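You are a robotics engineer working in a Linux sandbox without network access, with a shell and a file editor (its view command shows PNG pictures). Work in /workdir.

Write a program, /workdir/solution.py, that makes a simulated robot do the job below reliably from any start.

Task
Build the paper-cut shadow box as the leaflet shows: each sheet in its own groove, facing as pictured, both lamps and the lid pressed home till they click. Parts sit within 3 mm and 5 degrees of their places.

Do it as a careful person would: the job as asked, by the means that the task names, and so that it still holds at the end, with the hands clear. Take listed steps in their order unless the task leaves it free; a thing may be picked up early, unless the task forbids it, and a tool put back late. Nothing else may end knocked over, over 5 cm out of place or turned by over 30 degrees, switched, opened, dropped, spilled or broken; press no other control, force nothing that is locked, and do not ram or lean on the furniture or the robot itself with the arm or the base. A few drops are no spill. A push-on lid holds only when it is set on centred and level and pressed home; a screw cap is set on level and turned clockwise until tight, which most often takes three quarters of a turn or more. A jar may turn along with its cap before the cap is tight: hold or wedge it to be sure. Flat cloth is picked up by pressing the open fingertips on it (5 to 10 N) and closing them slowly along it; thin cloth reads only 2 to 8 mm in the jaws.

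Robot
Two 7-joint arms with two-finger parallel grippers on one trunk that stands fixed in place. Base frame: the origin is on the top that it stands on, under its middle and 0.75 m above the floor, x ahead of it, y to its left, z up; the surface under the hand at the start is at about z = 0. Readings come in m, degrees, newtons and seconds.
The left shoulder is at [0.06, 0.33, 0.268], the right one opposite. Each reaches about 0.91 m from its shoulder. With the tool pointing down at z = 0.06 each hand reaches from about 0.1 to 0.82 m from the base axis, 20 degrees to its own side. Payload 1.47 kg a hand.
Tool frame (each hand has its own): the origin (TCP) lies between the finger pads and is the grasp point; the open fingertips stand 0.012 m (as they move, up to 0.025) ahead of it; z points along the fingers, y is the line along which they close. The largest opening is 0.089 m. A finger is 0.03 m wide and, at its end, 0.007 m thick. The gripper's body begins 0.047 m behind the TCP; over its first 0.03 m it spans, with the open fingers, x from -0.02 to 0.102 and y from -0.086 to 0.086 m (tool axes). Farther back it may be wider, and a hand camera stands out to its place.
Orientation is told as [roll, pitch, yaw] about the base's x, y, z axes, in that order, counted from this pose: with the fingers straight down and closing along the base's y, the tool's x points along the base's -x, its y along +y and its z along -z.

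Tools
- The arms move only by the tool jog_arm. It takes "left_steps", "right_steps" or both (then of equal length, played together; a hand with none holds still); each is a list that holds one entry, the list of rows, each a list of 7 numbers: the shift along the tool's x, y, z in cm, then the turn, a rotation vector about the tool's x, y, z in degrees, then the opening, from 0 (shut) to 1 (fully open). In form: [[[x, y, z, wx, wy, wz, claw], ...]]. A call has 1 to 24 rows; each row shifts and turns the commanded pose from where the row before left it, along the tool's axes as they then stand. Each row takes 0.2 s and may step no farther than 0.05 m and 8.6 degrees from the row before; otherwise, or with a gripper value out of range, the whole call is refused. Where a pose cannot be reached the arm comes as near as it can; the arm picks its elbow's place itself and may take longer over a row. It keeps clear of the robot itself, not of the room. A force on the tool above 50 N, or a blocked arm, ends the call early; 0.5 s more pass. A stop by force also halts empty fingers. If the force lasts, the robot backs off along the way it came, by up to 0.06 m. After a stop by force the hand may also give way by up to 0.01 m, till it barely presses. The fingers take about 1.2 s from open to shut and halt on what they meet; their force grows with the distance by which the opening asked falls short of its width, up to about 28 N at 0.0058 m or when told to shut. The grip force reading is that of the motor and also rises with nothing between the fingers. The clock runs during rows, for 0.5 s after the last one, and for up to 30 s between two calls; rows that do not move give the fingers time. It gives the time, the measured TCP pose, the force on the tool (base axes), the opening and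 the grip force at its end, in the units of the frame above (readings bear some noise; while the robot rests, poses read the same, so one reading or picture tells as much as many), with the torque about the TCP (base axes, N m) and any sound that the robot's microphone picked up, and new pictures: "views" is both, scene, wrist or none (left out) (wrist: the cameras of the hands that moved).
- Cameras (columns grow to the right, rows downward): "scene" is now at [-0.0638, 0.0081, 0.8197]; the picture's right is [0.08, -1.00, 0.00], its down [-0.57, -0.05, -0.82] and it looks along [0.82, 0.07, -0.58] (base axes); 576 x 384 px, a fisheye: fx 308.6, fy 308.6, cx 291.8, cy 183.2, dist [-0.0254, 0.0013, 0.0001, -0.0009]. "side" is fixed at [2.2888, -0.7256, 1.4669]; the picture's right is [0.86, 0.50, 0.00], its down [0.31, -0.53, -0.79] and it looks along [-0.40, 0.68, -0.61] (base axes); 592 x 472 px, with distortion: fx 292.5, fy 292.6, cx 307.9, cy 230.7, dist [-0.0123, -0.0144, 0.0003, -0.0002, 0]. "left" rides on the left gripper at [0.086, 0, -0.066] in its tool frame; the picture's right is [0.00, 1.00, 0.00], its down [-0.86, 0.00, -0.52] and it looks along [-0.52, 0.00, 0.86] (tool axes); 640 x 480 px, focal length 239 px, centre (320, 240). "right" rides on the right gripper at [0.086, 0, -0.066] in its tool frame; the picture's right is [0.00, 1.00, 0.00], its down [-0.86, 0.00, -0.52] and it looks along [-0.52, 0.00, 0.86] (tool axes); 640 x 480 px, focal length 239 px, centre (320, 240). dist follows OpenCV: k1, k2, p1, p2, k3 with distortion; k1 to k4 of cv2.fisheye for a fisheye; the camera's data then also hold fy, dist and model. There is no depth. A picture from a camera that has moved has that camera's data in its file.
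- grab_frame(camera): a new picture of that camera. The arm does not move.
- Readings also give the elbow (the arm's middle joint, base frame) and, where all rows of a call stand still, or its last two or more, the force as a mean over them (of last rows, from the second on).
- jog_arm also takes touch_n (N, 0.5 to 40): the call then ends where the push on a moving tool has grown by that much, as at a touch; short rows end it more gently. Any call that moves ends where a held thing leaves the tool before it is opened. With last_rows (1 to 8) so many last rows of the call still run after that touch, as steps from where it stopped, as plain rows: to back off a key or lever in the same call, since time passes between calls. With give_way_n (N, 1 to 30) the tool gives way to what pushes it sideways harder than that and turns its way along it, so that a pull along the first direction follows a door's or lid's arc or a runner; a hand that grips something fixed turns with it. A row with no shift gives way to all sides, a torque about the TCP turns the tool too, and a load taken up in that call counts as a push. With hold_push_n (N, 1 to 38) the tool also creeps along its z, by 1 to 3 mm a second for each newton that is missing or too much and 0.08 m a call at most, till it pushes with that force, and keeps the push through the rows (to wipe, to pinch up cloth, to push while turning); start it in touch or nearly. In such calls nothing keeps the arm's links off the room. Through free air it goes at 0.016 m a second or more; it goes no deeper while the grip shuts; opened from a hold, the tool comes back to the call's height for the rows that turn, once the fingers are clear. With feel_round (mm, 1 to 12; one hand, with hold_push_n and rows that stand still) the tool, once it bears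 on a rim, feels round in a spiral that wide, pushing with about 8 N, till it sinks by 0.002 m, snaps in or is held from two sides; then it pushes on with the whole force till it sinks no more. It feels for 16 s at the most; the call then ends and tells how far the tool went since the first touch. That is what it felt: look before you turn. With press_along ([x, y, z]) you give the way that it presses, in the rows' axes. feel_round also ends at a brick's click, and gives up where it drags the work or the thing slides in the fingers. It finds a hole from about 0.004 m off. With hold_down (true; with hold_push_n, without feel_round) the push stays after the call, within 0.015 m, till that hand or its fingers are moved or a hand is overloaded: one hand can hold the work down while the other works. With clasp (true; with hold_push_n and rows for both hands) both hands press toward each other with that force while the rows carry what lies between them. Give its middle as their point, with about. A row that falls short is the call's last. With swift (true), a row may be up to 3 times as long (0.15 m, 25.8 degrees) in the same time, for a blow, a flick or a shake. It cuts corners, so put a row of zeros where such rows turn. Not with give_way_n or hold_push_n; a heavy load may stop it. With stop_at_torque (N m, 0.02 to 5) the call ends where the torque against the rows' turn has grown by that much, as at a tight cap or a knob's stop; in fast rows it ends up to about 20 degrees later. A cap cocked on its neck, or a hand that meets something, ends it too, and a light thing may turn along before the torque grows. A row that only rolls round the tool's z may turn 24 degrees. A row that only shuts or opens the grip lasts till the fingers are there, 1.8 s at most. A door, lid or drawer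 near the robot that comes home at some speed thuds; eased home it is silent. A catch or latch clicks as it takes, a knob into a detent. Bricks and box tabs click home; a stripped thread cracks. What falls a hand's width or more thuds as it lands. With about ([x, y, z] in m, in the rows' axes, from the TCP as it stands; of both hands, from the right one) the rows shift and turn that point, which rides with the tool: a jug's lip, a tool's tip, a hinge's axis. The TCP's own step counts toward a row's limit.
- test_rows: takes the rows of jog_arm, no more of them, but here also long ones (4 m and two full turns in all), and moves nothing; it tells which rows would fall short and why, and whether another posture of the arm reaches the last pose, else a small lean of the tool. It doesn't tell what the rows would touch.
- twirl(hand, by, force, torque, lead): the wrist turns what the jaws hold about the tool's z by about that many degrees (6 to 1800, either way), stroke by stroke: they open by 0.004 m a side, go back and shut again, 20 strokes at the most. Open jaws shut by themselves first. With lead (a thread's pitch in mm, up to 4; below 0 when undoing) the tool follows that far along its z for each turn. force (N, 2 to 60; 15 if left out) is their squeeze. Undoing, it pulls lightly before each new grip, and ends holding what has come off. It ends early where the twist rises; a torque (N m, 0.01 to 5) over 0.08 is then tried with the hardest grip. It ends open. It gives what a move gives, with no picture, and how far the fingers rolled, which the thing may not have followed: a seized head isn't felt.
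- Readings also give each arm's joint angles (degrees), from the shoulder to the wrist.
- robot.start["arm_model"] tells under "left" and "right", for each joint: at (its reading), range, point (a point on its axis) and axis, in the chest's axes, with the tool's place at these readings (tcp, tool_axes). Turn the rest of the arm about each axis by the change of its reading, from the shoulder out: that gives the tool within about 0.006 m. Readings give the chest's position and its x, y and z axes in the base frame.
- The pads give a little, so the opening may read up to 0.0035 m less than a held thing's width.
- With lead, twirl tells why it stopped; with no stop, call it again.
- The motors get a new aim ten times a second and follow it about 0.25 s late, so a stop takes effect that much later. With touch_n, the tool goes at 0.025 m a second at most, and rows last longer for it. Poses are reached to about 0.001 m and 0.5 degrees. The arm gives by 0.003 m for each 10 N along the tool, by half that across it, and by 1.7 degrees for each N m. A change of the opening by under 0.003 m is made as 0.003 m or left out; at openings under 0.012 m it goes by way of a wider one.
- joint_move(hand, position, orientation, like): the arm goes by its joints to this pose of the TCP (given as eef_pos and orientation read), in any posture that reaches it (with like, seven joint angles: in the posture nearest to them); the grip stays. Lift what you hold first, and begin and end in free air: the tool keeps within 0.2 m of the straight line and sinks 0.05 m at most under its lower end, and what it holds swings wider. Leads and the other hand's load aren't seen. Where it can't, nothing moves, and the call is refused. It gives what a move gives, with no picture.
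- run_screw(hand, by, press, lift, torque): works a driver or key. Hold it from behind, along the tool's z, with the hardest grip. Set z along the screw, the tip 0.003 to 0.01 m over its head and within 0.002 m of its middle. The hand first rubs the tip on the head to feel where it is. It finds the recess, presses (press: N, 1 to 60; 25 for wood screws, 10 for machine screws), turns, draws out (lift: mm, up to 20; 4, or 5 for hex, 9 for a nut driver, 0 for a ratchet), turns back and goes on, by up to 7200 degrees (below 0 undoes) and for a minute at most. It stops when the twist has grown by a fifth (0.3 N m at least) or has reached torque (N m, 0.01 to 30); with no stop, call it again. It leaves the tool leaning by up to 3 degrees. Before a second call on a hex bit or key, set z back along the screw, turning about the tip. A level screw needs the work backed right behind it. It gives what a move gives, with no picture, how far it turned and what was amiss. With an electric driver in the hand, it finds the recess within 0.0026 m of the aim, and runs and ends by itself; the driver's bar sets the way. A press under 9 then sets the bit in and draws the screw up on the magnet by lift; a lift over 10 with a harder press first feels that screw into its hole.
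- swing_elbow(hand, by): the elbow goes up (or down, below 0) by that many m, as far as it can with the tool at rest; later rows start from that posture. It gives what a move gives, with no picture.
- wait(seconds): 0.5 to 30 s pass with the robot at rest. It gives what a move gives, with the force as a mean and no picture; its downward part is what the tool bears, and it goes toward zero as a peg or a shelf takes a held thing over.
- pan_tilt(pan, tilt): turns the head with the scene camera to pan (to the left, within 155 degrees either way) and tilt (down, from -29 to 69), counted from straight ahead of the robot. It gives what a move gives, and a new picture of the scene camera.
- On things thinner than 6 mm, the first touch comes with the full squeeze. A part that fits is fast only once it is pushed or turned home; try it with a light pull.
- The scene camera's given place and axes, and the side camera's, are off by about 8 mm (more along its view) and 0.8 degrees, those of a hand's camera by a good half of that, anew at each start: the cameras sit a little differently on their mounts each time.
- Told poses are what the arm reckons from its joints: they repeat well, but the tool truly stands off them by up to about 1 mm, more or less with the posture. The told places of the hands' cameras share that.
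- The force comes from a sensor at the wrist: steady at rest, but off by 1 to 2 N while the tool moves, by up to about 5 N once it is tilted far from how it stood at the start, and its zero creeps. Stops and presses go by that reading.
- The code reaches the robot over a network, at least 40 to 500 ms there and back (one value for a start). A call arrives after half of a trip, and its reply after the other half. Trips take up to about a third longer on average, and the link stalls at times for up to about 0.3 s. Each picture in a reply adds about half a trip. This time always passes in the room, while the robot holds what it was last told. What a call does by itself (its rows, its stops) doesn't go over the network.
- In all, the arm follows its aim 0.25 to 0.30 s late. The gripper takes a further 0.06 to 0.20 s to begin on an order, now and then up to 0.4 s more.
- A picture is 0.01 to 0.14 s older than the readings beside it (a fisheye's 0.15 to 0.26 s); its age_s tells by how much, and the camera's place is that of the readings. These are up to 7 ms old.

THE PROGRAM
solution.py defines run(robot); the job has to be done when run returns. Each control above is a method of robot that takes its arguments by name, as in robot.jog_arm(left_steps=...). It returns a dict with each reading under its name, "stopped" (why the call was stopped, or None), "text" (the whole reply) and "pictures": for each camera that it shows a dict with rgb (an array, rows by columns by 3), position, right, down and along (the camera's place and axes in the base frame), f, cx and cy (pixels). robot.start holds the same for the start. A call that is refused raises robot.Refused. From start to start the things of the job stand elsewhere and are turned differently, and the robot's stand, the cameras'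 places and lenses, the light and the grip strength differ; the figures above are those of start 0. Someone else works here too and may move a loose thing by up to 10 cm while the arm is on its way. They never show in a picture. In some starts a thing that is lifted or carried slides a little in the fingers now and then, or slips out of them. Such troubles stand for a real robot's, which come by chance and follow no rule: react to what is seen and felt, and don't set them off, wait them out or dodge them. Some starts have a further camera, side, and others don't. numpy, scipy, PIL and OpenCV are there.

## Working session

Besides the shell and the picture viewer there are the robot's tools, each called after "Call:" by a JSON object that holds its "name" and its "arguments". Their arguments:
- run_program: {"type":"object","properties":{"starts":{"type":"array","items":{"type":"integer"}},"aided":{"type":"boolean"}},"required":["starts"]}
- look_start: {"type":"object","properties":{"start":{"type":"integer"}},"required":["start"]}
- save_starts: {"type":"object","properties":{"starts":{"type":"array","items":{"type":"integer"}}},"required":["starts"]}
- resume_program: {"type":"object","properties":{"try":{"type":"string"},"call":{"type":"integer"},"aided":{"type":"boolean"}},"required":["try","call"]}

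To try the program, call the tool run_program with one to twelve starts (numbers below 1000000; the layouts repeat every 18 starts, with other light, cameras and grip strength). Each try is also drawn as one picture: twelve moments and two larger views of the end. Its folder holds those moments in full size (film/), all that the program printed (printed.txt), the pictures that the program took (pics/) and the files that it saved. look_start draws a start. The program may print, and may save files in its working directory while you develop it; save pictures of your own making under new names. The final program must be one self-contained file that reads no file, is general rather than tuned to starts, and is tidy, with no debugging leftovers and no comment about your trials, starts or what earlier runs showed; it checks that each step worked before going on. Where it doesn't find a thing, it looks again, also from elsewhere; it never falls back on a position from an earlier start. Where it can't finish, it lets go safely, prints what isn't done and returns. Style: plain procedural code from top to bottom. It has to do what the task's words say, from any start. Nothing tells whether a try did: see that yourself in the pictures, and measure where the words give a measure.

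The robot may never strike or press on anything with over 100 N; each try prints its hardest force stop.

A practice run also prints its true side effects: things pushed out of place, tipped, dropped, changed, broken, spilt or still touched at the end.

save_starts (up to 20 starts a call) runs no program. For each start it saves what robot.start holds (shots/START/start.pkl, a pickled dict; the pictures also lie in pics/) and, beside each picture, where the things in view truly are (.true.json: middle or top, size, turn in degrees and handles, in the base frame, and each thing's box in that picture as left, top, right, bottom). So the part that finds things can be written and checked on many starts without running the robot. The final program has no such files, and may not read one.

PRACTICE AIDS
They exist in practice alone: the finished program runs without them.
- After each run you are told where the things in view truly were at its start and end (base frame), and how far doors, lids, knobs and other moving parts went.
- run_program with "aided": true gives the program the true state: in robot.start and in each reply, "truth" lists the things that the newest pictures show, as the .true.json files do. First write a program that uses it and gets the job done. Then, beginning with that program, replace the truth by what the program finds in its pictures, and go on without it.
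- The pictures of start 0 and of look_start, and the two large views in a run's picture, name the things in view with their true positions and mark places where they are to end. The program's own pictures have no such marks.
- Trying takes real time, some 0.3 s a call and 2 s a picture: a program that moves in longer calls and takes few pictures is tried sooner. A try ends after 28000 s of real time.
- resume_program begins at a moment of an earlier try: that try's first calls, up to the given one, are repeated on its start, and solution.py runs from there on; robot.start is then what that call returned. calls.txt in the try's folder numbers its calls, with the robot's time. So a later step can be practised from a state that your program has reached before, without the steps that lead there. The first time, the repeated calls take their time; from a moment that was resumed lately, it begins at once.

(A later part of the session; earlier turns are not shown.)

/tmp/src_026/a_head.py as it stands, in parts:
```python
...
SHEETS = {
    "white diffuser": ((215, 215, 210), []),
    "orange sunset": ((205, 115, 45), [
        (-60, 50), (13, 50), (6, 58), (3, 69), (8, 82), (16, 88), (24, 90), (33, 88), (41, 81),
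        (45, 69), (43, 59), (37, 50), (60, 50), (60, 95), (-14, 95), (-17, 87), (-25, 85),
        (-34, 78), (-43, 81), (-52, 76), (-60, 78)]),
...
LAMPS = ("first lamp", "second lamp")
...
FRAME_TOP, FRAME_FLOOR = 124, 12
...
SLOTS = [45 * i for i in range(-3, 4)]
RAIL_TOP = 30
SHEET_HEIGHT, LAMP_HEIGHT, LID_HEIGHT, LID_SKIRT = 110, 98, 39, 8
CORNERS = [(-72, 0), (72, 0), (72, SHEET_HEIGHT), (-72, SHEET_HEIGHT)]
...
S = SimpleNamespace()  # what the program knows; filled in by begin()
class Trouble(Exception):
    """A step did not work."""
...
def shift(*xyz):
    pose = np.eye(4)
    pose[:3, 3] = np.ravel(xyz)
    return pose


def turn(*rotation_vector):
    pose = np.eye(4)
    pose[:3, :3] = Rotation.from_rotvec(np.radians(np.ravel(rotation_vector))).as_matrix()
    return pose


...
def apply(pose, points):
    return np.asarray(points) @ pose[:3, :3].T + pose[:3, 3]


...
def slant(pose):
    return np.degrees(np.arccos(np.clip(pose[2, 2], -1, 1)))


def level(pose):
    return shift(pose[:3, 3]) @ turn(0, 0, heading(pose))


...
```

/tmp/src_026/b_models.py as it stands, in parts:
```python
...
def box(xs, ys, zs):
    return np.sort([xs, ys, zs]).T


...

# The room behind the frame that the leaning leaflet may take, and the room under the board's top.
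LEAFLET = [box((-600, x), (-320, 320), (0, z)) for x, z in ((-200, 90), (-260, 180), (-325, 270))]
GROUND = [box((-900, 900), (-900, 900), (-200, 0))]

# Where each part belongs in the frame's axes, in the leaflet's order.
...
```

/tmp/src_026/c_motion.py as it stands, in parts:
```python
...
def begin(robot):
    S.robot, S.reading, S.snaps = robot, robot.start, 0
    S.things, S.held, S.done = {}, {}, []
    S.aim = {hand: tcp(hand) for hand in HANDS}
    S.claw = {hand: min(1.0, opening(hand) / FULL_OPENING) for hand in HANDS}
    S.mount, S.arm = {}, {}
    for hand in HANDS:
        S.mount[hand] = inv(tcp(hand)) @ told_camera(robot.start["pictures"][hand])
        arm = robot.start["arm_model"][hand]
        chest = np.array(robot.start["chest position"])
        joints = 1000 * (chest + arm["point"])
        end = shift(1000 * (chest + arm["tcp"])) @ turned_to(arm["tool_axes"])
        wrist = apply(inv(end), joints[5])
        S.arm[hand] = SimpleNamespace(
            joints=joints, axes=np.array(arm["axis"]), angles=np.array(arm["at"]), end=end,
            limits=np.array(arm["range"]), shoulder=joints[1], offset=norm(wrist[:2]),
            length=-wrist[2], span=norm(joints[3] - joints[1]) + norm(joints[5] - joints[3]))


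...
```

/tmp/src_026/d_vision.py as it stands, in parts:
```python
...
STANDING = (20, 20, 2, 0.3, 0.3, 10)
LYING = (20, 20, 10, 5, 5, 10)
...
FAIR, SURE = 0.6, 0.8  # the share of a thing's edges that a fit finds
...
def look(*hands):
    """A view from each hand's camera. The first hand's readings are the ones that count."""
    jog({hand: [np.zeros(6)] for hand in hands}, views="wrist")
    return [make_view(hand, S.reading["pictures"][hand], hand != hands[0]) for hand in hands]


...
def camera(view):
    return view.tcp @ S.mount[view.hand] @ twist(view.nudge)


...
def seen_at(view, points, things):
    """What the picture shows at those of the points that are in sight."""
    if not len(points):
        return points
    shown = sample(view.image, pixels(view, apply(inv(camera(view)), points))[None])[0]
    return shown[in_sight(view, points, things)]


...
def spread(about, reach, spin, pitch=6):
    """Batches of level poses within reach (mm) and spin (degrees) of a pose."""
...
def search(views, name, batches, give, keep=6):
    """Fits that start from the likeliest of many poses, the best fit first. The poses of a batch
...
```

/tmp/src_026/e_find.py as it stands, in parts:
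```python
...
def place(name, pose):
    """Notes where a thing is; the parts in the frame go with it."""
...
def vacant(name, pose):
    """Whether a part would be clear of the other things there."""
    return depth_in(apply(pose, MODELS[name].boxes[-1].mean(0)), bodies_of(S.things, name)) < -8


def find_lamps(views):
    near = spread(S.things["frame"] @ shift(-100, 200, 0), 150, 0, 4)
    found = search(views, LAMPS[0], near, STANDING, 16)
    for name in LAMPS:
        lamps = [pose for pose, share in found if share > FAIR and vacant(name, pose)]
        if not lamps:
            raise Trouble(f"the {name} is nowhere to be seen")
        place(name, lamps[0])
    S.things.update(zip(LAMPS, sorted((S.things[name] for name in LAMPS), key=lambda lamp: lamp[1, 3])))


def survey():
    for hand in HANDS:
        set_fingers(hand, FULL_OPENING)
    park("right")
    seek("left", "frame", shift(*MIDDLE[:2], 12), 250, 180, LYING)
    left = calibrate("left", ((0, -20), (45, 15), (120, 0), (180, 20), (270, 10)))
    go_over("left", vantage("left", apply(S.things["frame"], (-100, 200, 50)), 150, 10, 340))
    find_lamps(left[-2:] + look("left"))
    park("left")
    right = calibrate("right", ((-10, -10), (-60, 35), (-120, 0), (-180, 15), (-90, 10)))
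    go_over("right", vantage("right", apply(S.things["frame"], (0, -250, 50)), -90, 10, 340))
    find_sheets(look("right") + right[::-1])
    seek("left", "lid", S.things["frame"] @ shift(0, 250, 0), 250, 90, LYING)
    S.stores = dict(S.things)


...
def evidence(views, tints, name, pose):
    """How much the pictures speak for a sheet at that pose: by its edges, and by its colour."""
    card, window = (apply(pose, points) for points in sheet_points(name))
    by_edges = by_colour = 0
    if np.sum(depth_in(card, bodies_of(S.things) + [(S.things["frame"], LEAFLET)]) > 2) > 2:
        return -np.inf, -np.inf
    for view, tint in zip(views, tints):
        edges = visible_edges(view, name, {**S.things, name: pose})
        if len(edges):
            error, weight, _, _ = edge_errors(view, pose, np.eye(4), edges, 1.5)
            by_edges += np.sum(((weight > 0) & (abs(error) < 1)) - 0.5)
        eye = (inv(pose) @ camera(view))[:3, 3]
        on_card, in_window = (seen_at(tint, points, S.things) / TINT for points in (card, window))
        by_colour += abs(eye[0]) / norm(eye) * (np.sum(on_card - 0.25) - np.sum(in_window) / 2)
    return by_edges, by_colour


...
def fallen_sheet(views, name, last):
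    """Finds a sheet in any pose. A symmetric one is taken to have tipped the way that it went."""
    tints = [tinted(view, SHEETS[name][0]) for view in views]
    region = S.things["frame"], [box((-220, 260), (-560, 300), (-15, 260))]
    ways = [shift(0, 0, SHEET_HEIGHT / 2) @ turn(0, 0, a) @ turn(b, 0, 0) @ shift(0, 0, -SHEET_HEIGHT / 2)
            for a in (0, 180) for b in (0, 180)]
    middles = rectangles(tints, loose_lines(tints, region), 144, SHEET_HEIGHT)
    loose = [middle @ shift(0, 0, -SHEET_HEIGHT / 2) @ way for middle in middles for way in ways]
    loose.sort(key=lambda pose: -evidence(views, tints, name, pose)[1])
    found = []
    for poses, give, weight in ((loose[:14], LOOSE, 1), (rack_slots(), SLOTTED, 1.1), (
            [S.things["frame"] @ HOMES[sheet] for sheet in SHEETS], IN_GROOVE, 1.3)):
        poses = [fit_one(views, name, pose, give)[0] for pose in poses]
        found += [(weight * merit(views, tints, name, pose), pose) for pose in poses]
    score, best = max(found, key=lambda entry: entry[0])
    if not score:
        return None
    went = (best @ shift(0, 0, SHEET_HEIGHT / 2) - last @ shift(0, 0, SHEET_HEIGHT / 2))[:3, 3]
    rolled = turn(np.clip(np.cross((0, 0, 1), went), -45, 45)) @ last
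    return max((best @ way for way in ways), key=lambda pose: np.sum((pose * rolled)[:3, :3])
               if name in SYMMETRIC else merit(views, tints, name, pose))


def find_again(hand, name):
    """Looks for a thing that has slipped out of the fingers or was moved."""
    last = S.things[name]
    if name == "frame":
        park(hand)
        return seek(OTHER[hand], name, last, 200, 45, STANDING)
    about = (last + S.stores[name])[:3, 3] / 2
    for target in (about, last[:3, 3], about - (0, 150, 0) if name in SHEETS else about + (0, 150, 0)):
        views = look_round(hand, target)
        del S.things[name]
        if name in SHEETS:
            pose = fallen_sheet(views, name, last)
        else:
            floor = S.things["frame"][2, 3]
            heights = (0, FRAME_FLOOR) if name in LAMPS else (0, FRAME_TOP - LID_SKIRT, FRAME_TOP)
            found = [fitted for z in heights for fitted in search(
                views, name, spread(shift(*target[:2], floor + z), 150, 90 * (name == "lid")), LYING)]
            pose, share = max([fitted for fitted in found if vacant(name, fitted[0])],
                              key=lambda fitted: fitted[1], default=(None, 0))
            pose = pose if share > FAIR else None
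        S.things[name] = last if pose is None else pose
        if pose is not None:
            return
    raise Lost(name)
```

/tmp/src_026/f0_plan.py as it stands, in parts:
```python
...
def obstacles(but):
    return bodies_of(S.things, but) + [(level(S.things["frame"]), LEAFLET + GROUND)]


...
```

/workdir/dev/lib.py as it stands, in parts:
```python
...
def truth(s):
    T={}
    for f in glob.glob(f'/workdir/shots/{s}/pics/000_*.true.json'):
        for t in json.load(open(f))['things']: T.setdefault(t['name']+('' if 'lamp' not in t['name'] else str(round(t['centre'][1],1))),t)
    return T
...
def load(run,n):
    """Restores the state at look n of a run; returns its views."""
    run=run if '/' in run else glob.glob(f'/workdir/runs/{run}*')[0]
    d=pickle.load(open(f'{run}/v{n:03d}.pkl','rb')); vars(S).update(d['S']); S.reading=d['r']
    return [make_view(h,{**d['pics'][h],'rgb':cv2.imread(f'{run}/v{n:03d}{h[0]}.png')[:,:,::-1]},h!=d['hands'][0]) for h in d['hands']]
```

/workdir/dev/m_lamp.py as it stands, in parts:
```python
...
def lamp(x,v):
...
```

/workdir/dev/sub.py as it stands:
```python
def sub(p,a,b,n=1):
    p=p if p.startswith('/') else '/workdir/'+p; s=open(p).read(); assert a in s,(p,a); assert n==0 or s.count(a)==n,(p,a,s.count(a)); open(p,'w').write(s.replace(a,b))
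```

```bash
cd /workdir/dev; cat > t13.py <<'E'
from lib import *
import re
for f in sorted(glob.glob('/workdir/runs/0*/log.txt')):
    s=int(f.split('start')[1].split('/')[0]); T=truth(s%18); txt=open(f).read()
    for key,tn in (('frame','grooved frame'),('lid','oak lid')):
        ms=re.findall(r'\]\s+'+key+r' \[(.*?)\]',txt)
        if ms:
            p=np.array(ms[-1].split(),float); d=p[:2]-1000*np.array(T[tn]['centre'][:2])
            if norm(d)>6: print(f[14:26],key,d.round(),p[5].round(),T[tn]['yaw']-90)
E
python t13.py; grep -c . ../runs/024_start18/log.txt; grep -h "spot lid" ../runs/02[45]*/log.txt | head -8
```

```text
016_start0/l frame [-9. -4.] 1.0 3.0
016_start1/l frame [-6. -3.] 2.0 3.0
016_start10/ frame [-6. -1.] 2.0 3.0
016_start13/ frame [-8. -2.] 1.0 3.0
016_start2/l frame [-7. -3.] 1.0 3.0
016_start4/l frame [-12.  -2.] 1.0 3.0
016_start6/l frame [-12.  -1.] 1.0 3.0
016_start8/l frame [-6. -1.] 2.0 3.0
159
[400]   v55 spot lid True [92.] moved [-0.8  0.7  3.7  0.8  1.4  0. ] 0.0s
[403]   v56 spot lid True [82. 92.] moved [ 0.3 -0.   0.6 -0.   0.1 -0.1] 0.0s
[414]   v57 spot lid True [78. 95.] moved [ 0.1 -0.1  0.5  0.  -0.2  0.1] 0.0s
[416]   v58 spot lid True [75. 78.] moved [ 0.  -0.1 -0.  -0.   0.   0. ] 0.0s
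[418]   v59 spot lid True [81. 99.] moved [ 0.1 -0.1  0.  -0.  -0.   0. ] 0.0s
[420]   v60 spot lid True [77. 94.] moved [-0.  -0.1  0.   0.  -0.  -0. ] 0.0s
[399]   v51 spot lid True [94.] moved [ 3.2 -1.6 -5.7 -0.6  1.3 -0.3] 0.5s
[402]   v52 spot lid True [94. 94.] moved [-0.4  0.2  0.7 -0.3  0.4 -0.1] 0.0s
```

```bash
cd /workdir; head -32 runs/024_start18/log.txt | cut -c1-170; grep -l -i "moved\b.*someone\|someone" runs/*/*.txt | head; ls runs | cut -d_ -f1 | uniq -c | tr '\n' ' '
```

```text
[4]   swing right False [ 106.  -37.  -81.   95.  -37.   91. -153.] -> [ -4. -11.  -1. 112.  -0.  79. -95.] [ 0.  0.  0.  0. -0. -0.] []
[5] seek left frame
[25]   swing left False [ 49.  41. -47.  49.  29.  99. -45.] -> [ 40.  -1.  -4. 107. -14.  58.  41.] [-1.  0. -0.  0.  0. -0.] []
[32] calibrated left [-0.4 -0.5 -2.  -0.2  0.1  0.2] nudges [0.2 0.  0.1 0.1 0.1] frame [610.5  51.5  13.    0.1  -0.1   3. ]
[36]   swing left False [ 37.  38.  -6.  46.  -5.  98. 122.] -> [  7. -22.  -0. 124.   4.  68. -24.] [-1. -0. -0.  0.  0. -0.] []
[62]   swing right False [ 41.  19.   1.  79. -11.  71.  44.] -> [ 27.  36.   2.  50.   8.  89. -61.] [ 0.  1. -0.  0.  0.  0.] []
[64] calibrated right [-0.7  3.6 -1.9  0.2  0.2 -0.3] nudges [0.1 0.  0.1 0.1 0.1] frame [610.8  50.7  11.1   0.   -0.    3.2]
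[68] seek left lid
[75]   swing left False [ 10. -12. -14. 112.  -3.  79. -93.] -> [  4.  11.  -1.  70.   0.  99. 167.] [ 0. -0. -0. -0. -0. 16.] []
[77]    frame [610.8  50.7  11.1   0.   -0.    3.2]
[77]    first lamp [479.8 234.8  13.9   0.2  -0.    3. ]
[77]    second lamp [475.1 324.2  14.    0.   -0.1   3. ]
[77]    rack [ 614.1 -190.    11.6   -0.1    0.     3.2]
[77]    white diffuser [ 479.3 -197.6   11.7   -0.1    0.     3.2]
[77]    orange sunset [ 614.1 -190.    11.6   -0.1    0.     3.2]
[77]    purple mountain [ 704.  -185.    11.6   -0.1    0.     3.2]
[77]    green hill [ 524.3 -195.1   11.7   -0.1    0.     3.2]
[77]    blue boat [ 748.9 -182.4   11.6   -0.1    0.     3.2]
[77]    black fir [ 569.2 -192.5   11.6   -0.1    0.     3.2]
[77]    gold pane [ 659.1 -187.5   11.6   -0.1    0.     3.2]
[77]    lid [615.7 305.6   9.    0.   -1.6  72. ]
[77] fetch_lamp first lamp
[87]   swing left False [ 44.  16. -52.  70.  13. 100. 174.] -> [ 14.  -9.  -1. 110.  -1.  79.  16.] [-0.  0.  0.  0. -0. -0.] []
[90]   v15 spot first True [88.] moved [-0.6 -0.9 -0.8 -0.1  0.2  0. ] 0.0s
[96] insert_lamp first lamp
[100]   v16 spot frame True [90. 63.] moved [ 0.3  0.9  1.9  0.  -0.1 -0.2] 0.0s
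[100]   v16 spot first True [76. 83.] moved [ 0.5  0.2 -1.4  0.1 -1.  -0. ] 0.3s
[100]   rel home [  0.5  -1.  122.2  -0.1   0.    0.1] frame [611.   51.6  13.1   0.   -0.1   3. ]
[107]   v17 spot frame True [86.] moved [-0.2 -0.3  0.3 -0.   0.1 -0.1] 0.0s
[107]   rel home [ 1.1  0.  21.  -0.1 -0.2  0.2] frame [610.8  51.2  13.4   0.   -0.    2.9]
[109]   v18 spot frame True [86.] moved [-0.   0.  -0.1 -0.   0.  -0. ] 0.0s
[109]   rel home [ 0.9 -0.2 21.   0.  -0.3  0.1] frame [610.8  51.2  13.3   0.   -0.    2.9]
      1 002       1 003       1 005       1 006       1 007       4 008       1 009       1 010       1 011       1 012       1 013       2 014       1 015      12 016       1 017      12 018       8 019       8 020       1 021       8 022       1 023       8 024       8 025       7 026 
```

```bash
cd /workdir; python - <<'E'
import glob,re
for f in sorted(glob.glob('runs/0*/log.txt')+glob.glob('runs/0*/printed.txt')):
    for l in open(f):
        m=re.search(r'(frame|lid|first|second).*moved\s*\[(.*?)\]',l)
        if m:
            try: mv=[abs(float(x)) for x in m[2].split()]
            except: continue
            if max(mv[:2])>9: print(f[5:24],l.strip()[:140])
E
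ls runs/019*/ | head -12; ls runs/*/log.txt | wc -l
```

```text
016_start8/log.txt [90]   v15 spot first True [88.] moved [ 0.9 89.4  0.2 -0.  -0.1 12. ] 0.3s
016_start8/log.txt [135]   v20 spot second True [85.] moved [  0.9 -90.6   0.3   0.1  -0.1  18. ] 0.3s
018_start45/log.txt [95]   v15 spot first True [100.] moved [-138.8   64.4   -0.6   -0.3   -0.1    0. ] 0.2s
runs/019_start1/:
calls.txt
film
film.png
log.txt
pics
printed.txt
solution.py
v001.pkl
v001l.png
v002.pkl
v002l.png
64
```

```bash
cd /workdir; ls runs; cd dev; cat > t13.py <<'E'
from lib import *
# frame and lid along each logged run, from the saved states
for d in sorted(glob.glob('/workdir/runs/0*')):
    fs=sorted(glob.glob(d+'/v*.pkl'))
    if not fs: continue
    s=int(d.split('start')[1]); T=truth(s%18); worst={}
    for f in fs:
        try: St=pickle.load(open(f,'rb'))['S']
        except Exception as e: continue
        held=[v[0] for v in St['held'].values()]
        for key,tn in (('frame','grooved frame'),('lid','oak lid')):
            if key in St['things'] and key not in held and key not in St['done']:
                dd=St['things'][key][:2,3]-1000*np.array(T[tn]['centre'][:2])
                if norm(dd)>14: worst.setdefault(key,[]).append((int(f[-7:-4]),dd.round().tolist()))
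    if worst: print(d[14:],{k:(v[0],v[-1],len(v)) for k,v in worst.items()})
E
python t13.py
```

```text
002_start4
003_start9
005_start9
006_start9
007_start9
008_start27
008_start45
008_start63
008_start9
009_start27
010_start27
011_start27
012_start27
013_start27
014_start27
014_start9
015_start27
016_start0
016_start1
016_start10
016_start13
016_start16
016_start17
016_start2
016_start3
016_start4
016_start6
016_start7
016_start8
017_start4
018_start1
018_start11
018_start12
018_start14
018_start15
018_start16
018_start17
018_start2
018_start25
018_start35
018_start45
018_start7
019_start1
019_start12
019_start14
019_start2
019_start3
019_start35
019_start45
019_start63
020_start0
020_start10
020_start14
020_start2
020_start4
020_start6
020_start7
020_start8
021_start2
022_start0
022_start10
022_start14
022_start2
022_start4
022_start6
022_start7
022_start8
023_start0
024_start18
024_start19
024_start21
024_start22
024_start24
024_start26
024_start28
024_start31
025_start0
025_start10
025_start11
025_start14
025_start2
025_start24
025_start4
025_start8
026_start100
026_start101
026_start102
026_start103
026_start104
026_start105
026_start113
024_start24 {'frame': ((2, [-14.0, 8.0]), (16, [-0.0, -15.0]), 15)}
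025_start24 {'frame': ((2, [-14.0, 8.0]), (5, [0.0, -15.0]), 3)}
025_start8 {'lid': ((53, [-74.0, -7.0]), (60, [-73.0, -8.0]), 8)}
```

```bash
cd /workdir; grep -A22 fetch_lid runs/025_start8/log.txt | cut -c1-190 | head -40; for d in runs/008*; do echo $d; cut -c1-150 $d/printed.txt | head -12; done | head -60
```

```text
[386] fetch_lid lid
[399]   swing left False [  49.  -10.    2.  119.  -29.   57. -112.] -> [13. 20. -2. 74.  1. 85. 85.] [ 0.  0.  0. -0. -0.  0.] []
[401]   v47 spot lid True [95.] moved [-0.5  0.5  1.8 -0.2  0.3 -0.1] 0.0s
[403]   v48 spot lid False [54. 10. 95.] moved [ 0. -0.  0. -0. -0.  0.] 0.5s
[403]   TROUBLE in fetch_lid : the lid is not where it was
The lid: the lid is not where it was.
[403] find_again left lid
[416]   swing left False [13. 20. -3. 74.  0. 86. 84.] -> [   6.    4.    6.   96.   -0.   80. -168.] [ 0.  0. -0.  0.  0.  0.] []
[431]   NOTE found lid in frame axes [  4.1 219.    1.4   0.1   0.2 -82.2] v52 None
[431] fetch_lid lid
[443]   v53 spot lid True [98.] moved [-0.2  0.6 -0.3  0.4  0.2 -0.1] 0.0s
[445]   v54 spot lid True [94. 89. 98.] moved [ 0.3 -0.   0.1 -0.2  0.  -0. ] 0.0s
[451] insert_lid lid
[452]   jog l {} [552.2 211.7 204.2] F [-0.1, -0.7, -0.9] T [0.11, 0.0, -0.03] op 0.0 ['stopped in row 5 (left hand): the held thing left the tool; the commanded pose is now the measured one
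[452]   TROUBLE in insert_lid : the lid is not where it was
The lid: the lid is not where it was.
[452] find_again left lid
[465]   swing left False [ 42.   6. -31.  94.   3.  81. 101.] -> [  16.   -3.   -2.  104.    0.   79. -166.] [-0.  0.  0.  0.  0. -0.] []
[480]   NOTE found lid in frame axes [  4.8 218.7   1.3   0.1   0.2 -81.2] v58 None
[480] fetch_lid lid
[492]   v59 spot lid True [97.] moved [-0.1  0.3 -0.   0.4  0.2  0. ] 0.0s
[494]   v60 spot lid True [95. 93. 97.] moved [ 0.4 -0.1  0.  -0.2  0.  -0. ] 0.0s
[500] insert_lid lid
[506]   v61 spot frame True [83. 65. 97.] moved [-1.6 -0.8 -0.5  0.   0.1  0.9] 0.0s
[506]   v61 spot lid True [86. 80. 92.] moved [ 0.6 -0.1  0.7  0.2  0.2 -0.1] 0.0s
[506]   rel home [ 0.8 -0.6 20.4  0.4 -0.2 -0.9] frame [559.   -0.1  11.6  -0.1   0.6   4. ]
[510]   jog l {'touch_n': 4} [560.4   0.6 169.1] F [0.1, -0.7, -1.5] T [0.13, 0.02, -0.02] op 25.5 ['stopped in row 1']
[518]   jog l {'touch_n': 3} [561.2  -0.1 192. ] F [0.0, -0.4, 0.9] T [0.08, 0.04, -0.01] op 0.0 ['heard: snap', 'stopped in row 6']
[525]   swing left False [36. 27. -4. 64.  2. 89. 27.] -> [ -4. -11.  -2. 112.  -0.  79. -95.] [ 0.  0. -0.  0. -0.  0.] []
The shadow box is built.
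rss 310 cpu 27 el [367, 373] t 529
runs/008_start27
white 32.9 (41,-67,0,0.1) (40,-68,0,-0.7) (41,-68,0,-0.5) (41,-68,0,-0.7) (41,-68,0,-0.7) (40,-67,0,-0.5) (40,-68,0,-0.3) (40,-67,0,0.7)
orange 59.4 (10,-67,0,-0.2) (11,-68,0,-0.4) (11,-68,0,-0.3) (11,-68,0,-0.1) (10,-68,0,-0.3) (10,-68,0,-0.5) (11,-68,0,-0.4) (11,-67,0,0.5)
purple 85.6 (11,-61,0,-0.1) (10,-61,0,-0.4) (10,-62,0,-0.7) (11,-62,1,-0.3) (10,-61,1,-0.4) (10,-62,1,-0.3) (10,-61,1,-0.3) (10,-61,0,0.8)
gold 111.7 (40,-61,0,-0.3) (40,-61,0,-0.7) (41,-62,0,-0.6) (41,-61,0,-1.0) (40,-62,0,-0.6) (40,-61,0,-0.7) (40,-61,0,-0.5) (40,-61,0,-0.9)
runs/008_start45
white 32.1 (41,-67,0,0.2) (41,-68,0,-0.3) (40,-68,0,-0.6) (41,-68,0,-0.2) (41,-68,0,-0.2) (40,-68,0,-0.6) (40,-68,0,-0.1) (41,-67,0,-0.1)
orange 57.2 (11,-67,0,0.2) (11,-67,0,-0.6) (11,-72,0,-0.3) (11,-72,0,-0.1) (11,-72,0,-0.3) (11,-73,0,0.0) (9,-77,2,0.3) (11,-76,0,0.0)
purple 82.3 (10,-60,0,0.1) (10,-60,0,-0.3) (10,-61,1,0.1) (10,-61,1,-0.3) (10,-60,1,0.0) (10,-64,1,0.3) (10,-63,1,-0.2) (10,-64,0,0.8)
gold 107.8 (40,-59,0,0.3) (40,-61,0,-0.5) (40,-60,0,-0.1) (40,-61,0,-0.4) (41,-60,0,-0.5) (40,-60,0,-0.5) (41,-60,0,-0.3) (40,-60,0,-0.1)
runs/008_start63
white 32.7 (41,-67,0,0.3) (41,-68,0,-0.7) (41,-67,0,-0.4) (41,-68,0,-0.4) (40,-68,0,-0.6) (41,-67,0,-0.5) (40,-67,0,-0.7) (41,-67,0,-0.2)
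orange 58.8 (11,-67,0,-0.1) (11,-67,0,-0.2) (11,-67,0,-0.2) (11,-68,0,-0.2) (11,-68,0,-0.1) (11,-68,0,-0.2) (10,-67,0,-0.2) (11,-67,0,-0.2)
purple 83.0 (11,-60,1,-0.2) (11,-61,0,-0.4) (-99,-180,29,-0.5) (40,-180,29,-0.2) (-201,-180,29,0.0) (40,-180,29,0.0) (40,-90,29,-0.1) (40,-40,29,-0.1)
gold 112.9 (41,-61,0,4.1) (41,-61,0,-1.0) (40,-62,1,-0.9) (41,-61,1,-0.6) (40,-61,1,-0.5) (40,-61,1,-0.8) (41,-60,1,-0.5) (41,-60,0,0.7)
runs/008_start9
white 31.9 (41,-67,0,0.1) (41,-67,0,-0.7) (41,-68,0,-0.7) (36,-73,6,-0.4) (36,-73,6,-0.6) (36,-73,6,-0.7) (36,-73,6,-0.7) (36,-73,6,0.0)
orange 58.1 (10,-67,0,-0.4) (11,-67,0,-0.5) (11,-67,0,-0.4) (11,-67,0,-0.5) (11,-67,0,-0.2) (11,-68,0,-0.6) (11,-68,0,-0.5) (11,-67,0,-0.6)
purple 84.0 (10,-60,0,-0.5) (10,-61,1,-0.5) (10,-61,0,-0.6) (10,-61,0,-0.6) (10,-61,0,-0.7) (10,-64,0,-0.5) (10,-64,0,-0.8) (10,-63,0,0.6)
gold 109.9 (40,-59,0,-0.1) (40,-60,0,-0.7) (40,-60,0,-0.4) (40,-60,0,-0.6) (40,-60,0,-0.5) (40,-60,0,-0.5) (40,-60,0,-0.3) (40,-60,0,-0.7)
```

```bash
cd /workdir; cat dev/sub.py; python - <<'E'
import sys; sys.path.insert(0,'dev')
from sub import sub
sub('src/b_models.py','''# The room behind the frame that the leaning leaflet may take, and the room under the board's top.
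LEAFLET = [box((-600, x), (-320, 320), (0, z)) for x, z in ((-200, 90), (-260, 180), (-325, 270))]
GROUND = [box((-900, 900), (-900, 900), (-200, 0))]
''','''# In the rack's axes: the room that the leaning leaflet may take, and the board on its table.
LEAFLET = [box((-600, x), (-80, 560), (-BOARD, z)) for x, z in ((-192, 90), (-252, 180), (-317, 270))]
GROUND = [box((-165, 165), (-110, 590), (-200, 0)), box((-900, 900), (-900, 1200), (-200, -BOARD))]
''')
sub('src/a_head.py','''RAIL_TOP = 30
''','''RAIL_TOP, BOARD = 30, 12
''')
sub('src/f0_plan.py','''(level(S.things["frame"]), LEAFLET + GROUND)''','''(level(S.things["rack"]), LEAFLET + GROUND)''')
sub('src/c_motion.py','''S.things, S.held, S.done = {}, {}, []''','''S.things, S.stores, S.held, S.done = {}, {}, {}, []''')
sub('src/e_find.py','''[(S.things["frame"], LEAFLET)]''','''[(S.things["rack"], LEAFLET)]''')
sub('src/e_find.py','''region = S.things["frame"], [box((-220, 260), (-560, 300), (-15, 260))]''','''region = S.things["rack"], [box((-212, 268), (-320, 540), (-15, 260))]''')
sub('src/e_find.py','''    near = spread(S.things["frame"] @ shift(-100, 200, 0), 150, 0, 4)
    found = search(views, LAMPS[0], near, STANDING, 16)
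    for name in LAMPS:
        lamps = [pose for pose, share in found if share > FAIR and vacant(name, pose)]
        if not lamps:
            raise Trouble(f"the {name} is nowhere to be seen")
        place(name, lamps[0])
    S.things.update(zip(LAMPS, sorted((S.things[name] for name in LAMPS), key=lambda lamp: lamp[1, 3])))
''','''    """Finds both lamps; the one that is easier to get is taken first."""
    about = S.things["rack"] @ shift(-90, 450, 0)
    found = search(views, LAMPS[0], spread(about, 150, 0, 4), STANDING, 16)
    for name in LAMPS:
        lamps = [pose for pose, share in found if share > FAIR and vacant(name, pose)]
        place(name, lamps[0] if lamps else about)
        if not lamps:
            find_again("left", name)
    lamps = sorted((S.things[name] for name in LAMPS), key=lambda lamp: (slant(lamp) > 45, lamp[1, 3]))
    S.things.update(zip(LAMPS, lamps))
''')
sub('src/e_find.py','''    find_lamps(left[-2:] + look("left"))
''','''    left += look("left")
''')
sub('src/e_find.py','''    S.stores = dict(S.things)
''','''    find_lamps(left[-3:])
    S.stores = dict(S.things)
''')
sub('src/e_find.py','''def find_again(hand, name):
''','''def right_way_round(views, lamp):
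    """Whether a lamp at that pose would have its cream half on top and its grey half below."""
    warmth = []
    for heights in (range(36, 48, 2), range(56, 90, 4)):
        colours = 15 + np.vstack([seen_at(view, apply(lamp, [(0, 0, z) for z in heights]), S.things)
                                  for view in views] + [(0, 0, 0)])
        warmth.append(np.median(np.log(colours[:, 0] / colours[:, 2])))
    return warmth[1] - warmth[0] > 0.08


def fallen_part(views, name, about):
    """Finds a lamp or the lid near a place, however it may have come to rest."""
    rests = ([(0, 0, 0), (FRAME_FLOOR, 0, 0), (2, 20, 180), (11, 90, 180), (11 - BOARD, 90, 180)]
             if name in LAMPS else [(z, 0, 90) for z in (0, FRAME_TOP - LID_SKIRT, FRAME_TOP)])
    found = []
    for z, tilt, spin in rests:
        batches = spread(shift(*about[:2], S.things["rack"][2, 3] + z), 150, spin)
        found += search(views, name, (batch @ turn(0, tilt, 0) for batch in batches), LYING, 8)
    for pose, share in sorted(found, key=lambda fitted: -fitted[1]):
        if share > FAIR and vacant(name, pose) and (slant(pose) < 45 or right_way_round(views, pose)):
            return pose
    return None


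def find_again(hand, name):
''')
sub('src/e_find.py','''        if name in SHEETS:
            pose = fallen_sheet(views, name, last)
        else:
            floor = S.things["frame"][2, 3]
            heights = (0, FRAME_FLOOR) if name in LAMPS else (0, FRAME_TOP - LID_SKIRT, FRAME_TOP)
            found = [fitted for z in heights for fitted in search(
                views, name, spread(shift(*target[:2], floor + z), 150, 90 * (name == "lid")), LYING)]
            pose, share = max([fitted for fitted in found if vacant(name, fitted[0])],
                              key=lambda fitted: fitted[1], default=(None, 0))
            pose = pose if share > FAIR else None
''','''        pose = fallen_sheet(views, name, last) if name in SHEETS else fallen_part(views, name, target)
''')
sub('src/e_find.py','''(last + S.stores[name])''','''(last + S.stores.get(name, last))''')
E
cat > dev/x_stop.py <<'E'

def install(name): raise Trouble('dev stop')
E
dev/build.sh dev/x_stop.py
```

```text
def sub(p,a,b,n=1):
    p=p if p.startswith('/') else '/workdir/'+p; s=open(p).read(); assert a in s,(p,a); assert n==0 or s.count(a)==n,(p,a,s.count(a)); open(p,'w').write(s.replace(a,b))
1479 solution.py
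```

Call:
{"name": "run_program", "arguments": {"starts": [5,23], "aided": true}}

```text
start 5: the program ran to its end; ended at 203 s after 82 calls; force stops 0; side effects: none; picture: runs/027_start5/film.png
truly, at the start (base frame, m): grooved frame middle [0.691, -0.095, 0.074], turned 102.0 degrees; gold-edged pane middle [0.709, -0.337, 0.067], turned 93.0 degrees; black fir cutout middle [0.619, -0.342, 0.067], turned 93.0 degrees; blue boat cutout middle [0.799, -0.332, 0.067], turned 93.0 degrees; green hill cutout middle [0.574, -0.345, 0.067], turned 93.0 degrees; purple mountain cutout middle [0.754, -0.334, 0.067], turned 93.0 degrees; orange sunset cutout middle [0.664, -0.339, 0.067], turned 93.0 degrees; white diffuser middle [0.529, -0.347, 0.067], turned 93.0 degrees; battery lamp middle [0.56, 0.146, 0.023], turned 138.0 degrees; battery lamp middle [0.521, 0.19, 0.063], turned 91.0 degrees; oak lid middle [0.706, 0.155, 0.031], turned 163.0 degrees; tied bouquet middle [0.187, -0.772, 0.221], turned 90.0 degrees; leaflet middle [0.353, 0.0, 0.039], turned -172.0 degrees; glass jar middle [0.203, -0.765, 0.079], turned 90.0 degrees
truly, at the end (base frame, m): grooved frame middle [0.691, -0.095, 0.074], turned 102.0 degrees; gold-edged pane middle [0.709, -0.337, 0.067], turned 93.0 degrees; black fir cutout middle [0.619, -0.342, 0.067], turned 93.0 degrees; blue boat cutout middle [0.799, -0.332, 0.067], turned 93.0 degrees; green hill cutout middle [0.574, -0.345, 0.067], turned 93.0 degrees; purple mountain cutout middle [0.754, -0.334, 0.067], turned 93.0 degrees; orange sunset cutout middle [0.664, -0.339, 0.067], turned 93.0 degrees; white diffuser middle [0.529, -0.347, 0.067], turned 93.0 degrees; battery lamp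 middle [0.56, 0.146, 0.023], turned 138.0 degrees; battery lamp middle [0.521, 0.19, 0.063], turned 91.0 degrees; oak lid middle [0.706, 0.155, 0.031], turned 163.0 degrees; leaflet middle [0.353, 0.0, 0.039], turned -172.0 degrees; shadow box board middle [0.65, -0.1, 0.021], turned 93.0 degrees
Not done: first lamp, second lamp, white diffuser, orange sunset, purple mountain, green hill, blue boat, black fir, gold pane, lid

start 23: the program ran to its end; ended at 212 s after 82 calls; force stops 0; side effects: none; picture: runs/027_start23/film.png
truly, at the start (base frame, m): grooved frame middle [0.691, -0.095, 0.074], turned 102.0 degrees; gold-edged pane middle [0.709, -0.337, 0.067], turned 93.0 degrees; black fir cutout middle [0.619, -0.342, 0.067], turned 93.0 degrees; blue boat cutout middle [0.799, -0.332, 0.067], turned 93.0 degrees; green hill cutout middle [0.574, -0.345, 0.067], turned 93.0 degrees; purple mountain cutout middle [0.754, -0.334, 0.067], turned 93.0 degrees; orange sunset cutout middle [0.664, -0.34, 0.067], turned 93.0 degrees; white diffuser middle [0.529, -0.347, 0.067], turned 93.0 degrees; battery lamp middle [0.56, 0.146, 0.023], turned 138.0 degrees; battery lamp middle [0.521, 0.19, 0.063], turned 91.0 degrees; oak lid middle [0.706, 0.155, 0.031], turned 163.0 degrees; tied bouquet middle [0.187, -0.772, 0.221], turned 90.0 degrees; glass jar middle [0.203, -0.765, 0.079], turned 90.0 degrees; leaflet middle [0.353, 0.0, 0.039], turned -172.0 degrees
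truly, at the end (base frame, m): grooved frame middle [0.691, -0.095, 0.074], turned 102.0 degrees; gold-edged pane middle [0.709, -0.337, 0.067], turned 93.0 degrees; black fir cutout middle [0.619, -0.342, 0.067], turned 93.0 degrees; blue boat cutout middle [0.799, -0.332, 0.067], turned 93.0 degrees; green hill cutout middle [0.574, -0.345, 0.067], turned 93.0 degrees; purple mountain cutout middle [0.754, -0.334, 0.067], turned 93.0 degrees; orange sunset cutout middle [0.664, -0.34, 0.067], turned 93.0 degrees; white diffuser middle [0.529, -0.347, 0.067], turned 93.0 degrees; battery lamp middle [0.56, 0.146, 0.023], turned 138.0 degrees; battery lamp middle [0.521, 0.19, 0.063], turned 91.0 degrees; oak lid middle [0.706, 0.155, 0.031], turned 163.0 degrees; leaflet middle [0.353, 0.0, 0.039], turned -172.0 degrees; shadow box board middle [0.65, -0.1, 0.021], turned 93.0 degrees
Not done: first lamp, second lamp, white diffuser, orange sunset, purple mountain, green hill, blue boat, black fir, gold pane, lid
```

```bash
cd /workdir; for s in 5 23; do grep -v swing runs/027_start$s/log.txt | cut -c1-170 | grep -v "white\|orange\|purple\|green\|black\|gold"; done; cd dev; cat > t14.py <<'E'
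from lib import *
import sys
for s in (5,23):
    run=f'027_start{s}'; n=len(glob.glob(f'/workdir/runs/{run}/v*.pkl'))
    views=[load(run,k)[0] for k in range(n-3,n+1)]
    for l in LAMPS: S.things.pop(l,None)
    about=apply(S.things['rack'],(-90,450,0))
    for z,tilt,spin in [(0, 0, 0), (FRAME_FLOOR, 0, 0), (2, 20, 180), (11, 90, 180), (11 - BOARD, 90, 180)]:
        t=time.time()
        b=spread(shift(*about[:2],S.things['rack'][2,3]+z),150,spin)
        f=search(views,LAMPS[0],(x@turn(0,tilt,0) for x in b),LYING,8)
        print(z,tilt,round(time.time()-t,1),[(apply(p,(0,0,49)).round().astype(int).tolist(),round(slant(p)),round(np.degrees(np.arctan2(p[1,2],p[0,2]))),round(float(sh),2),int(right_way_round(views,p))) for p,sh in f[:4]])
E
python t14.py
```

```text
[7] seek left frame
[32] calibrated left [ 2.1  3.6 -1.2  0.1 -0.3  0.6] nudges [0.2 0.1 0.  0.1 0.1] frame [691.  -94.8  10.8   0.1  -0.   11.6]
[64] calibrated right [ 1.7 -3.3  3.1 -0.1 -0.3  0.1] nudges [0.1 0.1 0.1 0.1 0.1] frame [690.6 -95.2  11.3  -0.    0.   12. ]
[68] seek left lid
[72] find_again left first lamp
[92]   NOTE found first lamp in frame axes [-105.4  295.     6.   -17.5   17.    83.1] v18 None
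[92] find_again left second lamp
[186]   TROUBLE in find_again : the second lamp is not where it was
[186]   NOTE not found None
Stopped: the second lamp is not where it was.
rss 384 cpu 44 el [349, 392] t 203
[7] seek left frame
[33] calibrated left [-2.4 -0.4  2.6 -0.1 -0.1  0.5] nudges [0.1 0.1 0.1 0.1 0.1] frame [689.5 -95.1  11.4   0.2   0.1  11.8]
[66] calibrated right [ 2.1 -3.3 10.7 -0.2 -0.4 -0. ] nudges [0.1 0.1 0.1 0.1 0.1] frame [690.2 -94.1  10.6   0.1   0.1  11.9]
[70] seek left lid
[75] find_again left first lamp
[96]   NOTE found first lamp in frame axes [-107.6  293.8    7.2  -13.7   22.6  110.8] v18 None
[96] find_again left second lamp
[194]   TROUBLE in find_again : the second lamp is not where it was
[194]   NOTE not found None
Stopped: the second lamp is not where it was.
rss 384 cpu 44 el [350, 404] t 212
0 0 0.8 [([612, -32, 61], 1, 154, 0.67, 0), ([519, 200, 60], 7, 95, 0.45, 0), ([521, 192, 62], 1, 110, 0.36, 0), ([588, -35, 65], 1, 125, 0.34, 0)]
12 0 0.3 [([612, -32, 61], 1, 166, 0.67, 0), ([520, 197, 79], 2, -43, 0.31, 0), ([556, 138, 78], 4, -91, 0.3, 0), ([673, 243, 67], 9, 171, 0.3, 0)]
2 20 2.7 [([521, 190, 63], 22, 98, 0.83, 0), ([521, 190, 63], 22, 98, 0.82, 0), ([521, 190, 63], 22, 98, 0.82, 0), ([521, 190, 63], 22, 98, 0.82, 0)]
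11 90 2.7 [([558, 146, 22], 89, 48, 0.58, 1), ([558, 146, 22], 90, 48, 0.57, 1), ([559, 146, 22], 90, -131, 0.51, 0), ([711, 243, 20], 89, 3, 0.5, 0)]
-1 90 2.6 [([706, 241, 11], 91, 3, 0.53, 0), ([559, 146, 22], 90, -131, 0.5, 0), ([725, 241, 10], 90, 3, 0.5, 0), ([560, 147, 22], 87, -132, 0.49, 0)]
0 0 0.7 [([612, -32, 58], 1, 165, 0.68, 0), ([518, 206, 60], 0, -104, 0.42, 0), ([521, 191, 62], 3, 87, 0.36, 0), ([667, 247, 63], 2, 108, 0.33, 0)]
12 0 0.3 [([612, -32, 62], 1, 157, 0.6, 0), ([520, 191, 64], 1, 52, 0.39, 0), ([588, -35, 79], 0, 47, 0.33, 1), ([645, 246, 81], 4, -16, 0.33, 0)]
2 20 2.7 [([520, 190, 64], 21, 98, 0.79, 0), ([520, 190, 64], 21, 98, 0.79, 0), ([520, 190, 64], 21, 98, 0.79, 0), ([520, 190, 64], 21, 98, 0.79, 0)]
11 90 2.6 [([558, 146, 23], 90, 48, 0.56, 1), ([559, 146, 23], 92, -132, 0.54, 0), ([559, 146, 23], 92, -132, 0.54, 0), ([398, 163, 34], 92, -172, 0.44, 0)]
-1 90 2.7 [([709, 241, 11], 91, 3, 0.55, 0), ([711, 241, 11], 89, 4, 0.49, 0), ([724, 242, 11], 90, 3, 0.48, 0), ([685, 244, 9], 87, -5, 0.46, 0)]
```

```bash
cd /workdir/dev; cat > t14.py <<'E'
from lib import *
import sys
def cols(views,lamp):
    out=[]
    for heights in (range(36,49,2),range(56,90,4)):
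        c=[]
        for view in views:
            x,y,_=(inv(lamp)@camera(view))[:3,3]
            c.append(seen_at(view,apply(lamp,[(*(11*np.array([x,y])/np.hypot(x,y)),z) for z in heights]),S.things))
        out.append(np.median(np.vstack(c+[(0,0,0)]),0).round().astype(int).tolist())
    return out
for s in (5,23):
    run=f'027_start{s}'; n=len(glob.glob(f'/workdir/runs/{run}/v*.pkl'))
    views=[load(run,k)[0] for k in range(15,19)]
    for l in LAMPS: S.things.pop(l,None)
    about=apply(S.things['rack'],(-90,450,0))
    for z,tilt,spin in [(0, 0, 0), (2, 20, 180), (11, 90, 180), (11 - BOARD, 90, 180)]:
        b=spread(shift(*about[:2],S.things['rack'][2,3]+z),150,spin)
        f=search(views,LAMPS[0],(x@turn(0,tilt,0) for x in b),LYING,8)
        for p,sh in f[:4]: 
            if sh>.4: print(z,tilt,apply(p,(0,0,49)).round().astype(int).tolist(),round(slant(p)),round(np.degrees(np.arctan2(p[1,2],p[0,2]))),round(float(sh),2),cols(views,p))
for run in sorted(glob.glob('/workdir/runs/02[45]*')):
    try:
        views=[load(run,k)[0] for k in range(5,8)]; load(run,16)
    except: continue
    if 'second lamp' not in S.things: continue
    p=S.things['second lamp']; T=S.things; S.things={'frame':T['frame']}; print(run[-11:],cols(views,p))
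E
python t14.py
```

```text
0 0 [614, -33, 58] 1 20 0.54 [[111, 85, 52], [124, 93, 59]]
2 20 [523, 190, 62] 22 100 0.8 [[181, 185, 184], [226, 224, 200]]
2 20 [523, 190, 62] 22 100 0.8 [[181, 185, 184], [226, 224, 200]]
2 20 [523, 190, 62] 22 100 0.8 [[181, 185, 184], [226, 224, 200]]
2 20 [523, 190, 62] 22 100 0.79 [[181, 185, 184], [226, 224, 200]]
11 90 [560, 146, 23] 90 48 0.57 [[175, 183, 189], [237, 235, 214]]
11 90 [560, 146, 23] 90 48 0.57 [[175, 183, 189], [238, 236, 214]]
11 90 [560, 146, 23] 90 48 0.57 [[175, 183, 189], [237, 235, 214]]
11 90 [560, 146, 23] 90 48 0.56 [[175, 183, 189], [237, 235, 214]]
-1 90 [690, 243, 5] 86 -1 0.62 [[142, 129, 106], [195, 180, 150]]
-1 90 [722, 242, 8] 90 3 0.58 [[204, 188, 159], [227, 212, 178]]
-1 90 [732, 243, 7] 89 3 0.53 [[216, 199, 168], [227, 211, 177]]
-1 90 [745, 243, 7] 90 3 0.51 [[226, 211, 178], [229, 212, 178]]
0 0 [614, -33, 57] 0 -61 0.6 [[112, 82, 49], [120, 86, 51]]
0 0 [519, 205, 60] 1 -120 0.42 [[176, 164, 131], [182, 174, 150]]
0 0 [521, 193, 65] 9 100 0.42 [[164, 164, 146], [207, 208, 183]]
2 20 [521, 189, 64] 22 99 0.78 [[167, 175, 177], [208, 209, 185]]
2 20 [521, 189, 64] 22 99 0.78 [[167, 175, 177], [208, 209, 185]]
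2 20 [521, 189, 64] 22 99 0.78 [[167, 175, 177], [208, 209, 185]]
2 20 [521, 189, 64] 22 99 0.77 [[167, 175, 177], [208, 209, 185]]
11 90 [558, 146, 23] 89 48 0.57 [[164, 171, 173], [224, 225, 205]]
11 90 [558, 146, 23] 89 48 0.56 [[163, 171, 174], [224, 225, 205]]
11 90 [558, 146, 23] 90 48 0.56 [[164, 171, 173], [223, 225, 205]]
11 90 [558, 146, 23] 89 48 0.56 [[163, 171, 175], [224, 225, 205]]
-1 90 [724, 243, 8] 89 3 0.58 [[192, 176, 146], [206, 191, 158]]
-1 90 [736, 243, 8] 90 3 0.57 [[199, 186, 154], [209, 194, 162]]
-1 90 [650, -22, 8] 90 12 0.51 [[83, 66, 46], [80, 64, 44]]
-1 90 [749, 244, 8] 90 3 0.51 [[203, 186, 154], [211, 198, 161]]
024_start18 [[142, 131, 118], [180, 161, 128]]
024_start19 [[199, 191, 180], [250, 234, 199]]
024_start21 [[193, 193, 189], [235, 229, 197]]
024_start22 [[163, 165, 164], [200, 198, 172]]
024_start26 [[158, 155, 155], [204, 198, 182]]
024_start28 [[166, 167, 160], [210, 206, 180]]
024_start31 [[162, 157, 151], [200, 189, 163]]
/025_start0 [[170, 171, 170], [219, 216, 192]]
025_start10 [[158, 169, 174], [196, 206, 187]]
025_start11 [[143, 144, 139], [184, 181, 158]]
025_start14 [[169, 164, 157], [209, 197, 164]]
/025_start2 [[198, 194, 189], [244, 233, 199]]
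025_start24 [[165, 160, 152], [223, 210, 173]]
/025_start4 [[168, 164, 159], [216, 209, 183]]
/025_start8 [[180, 173, 168], [229, 211, 184]]
```

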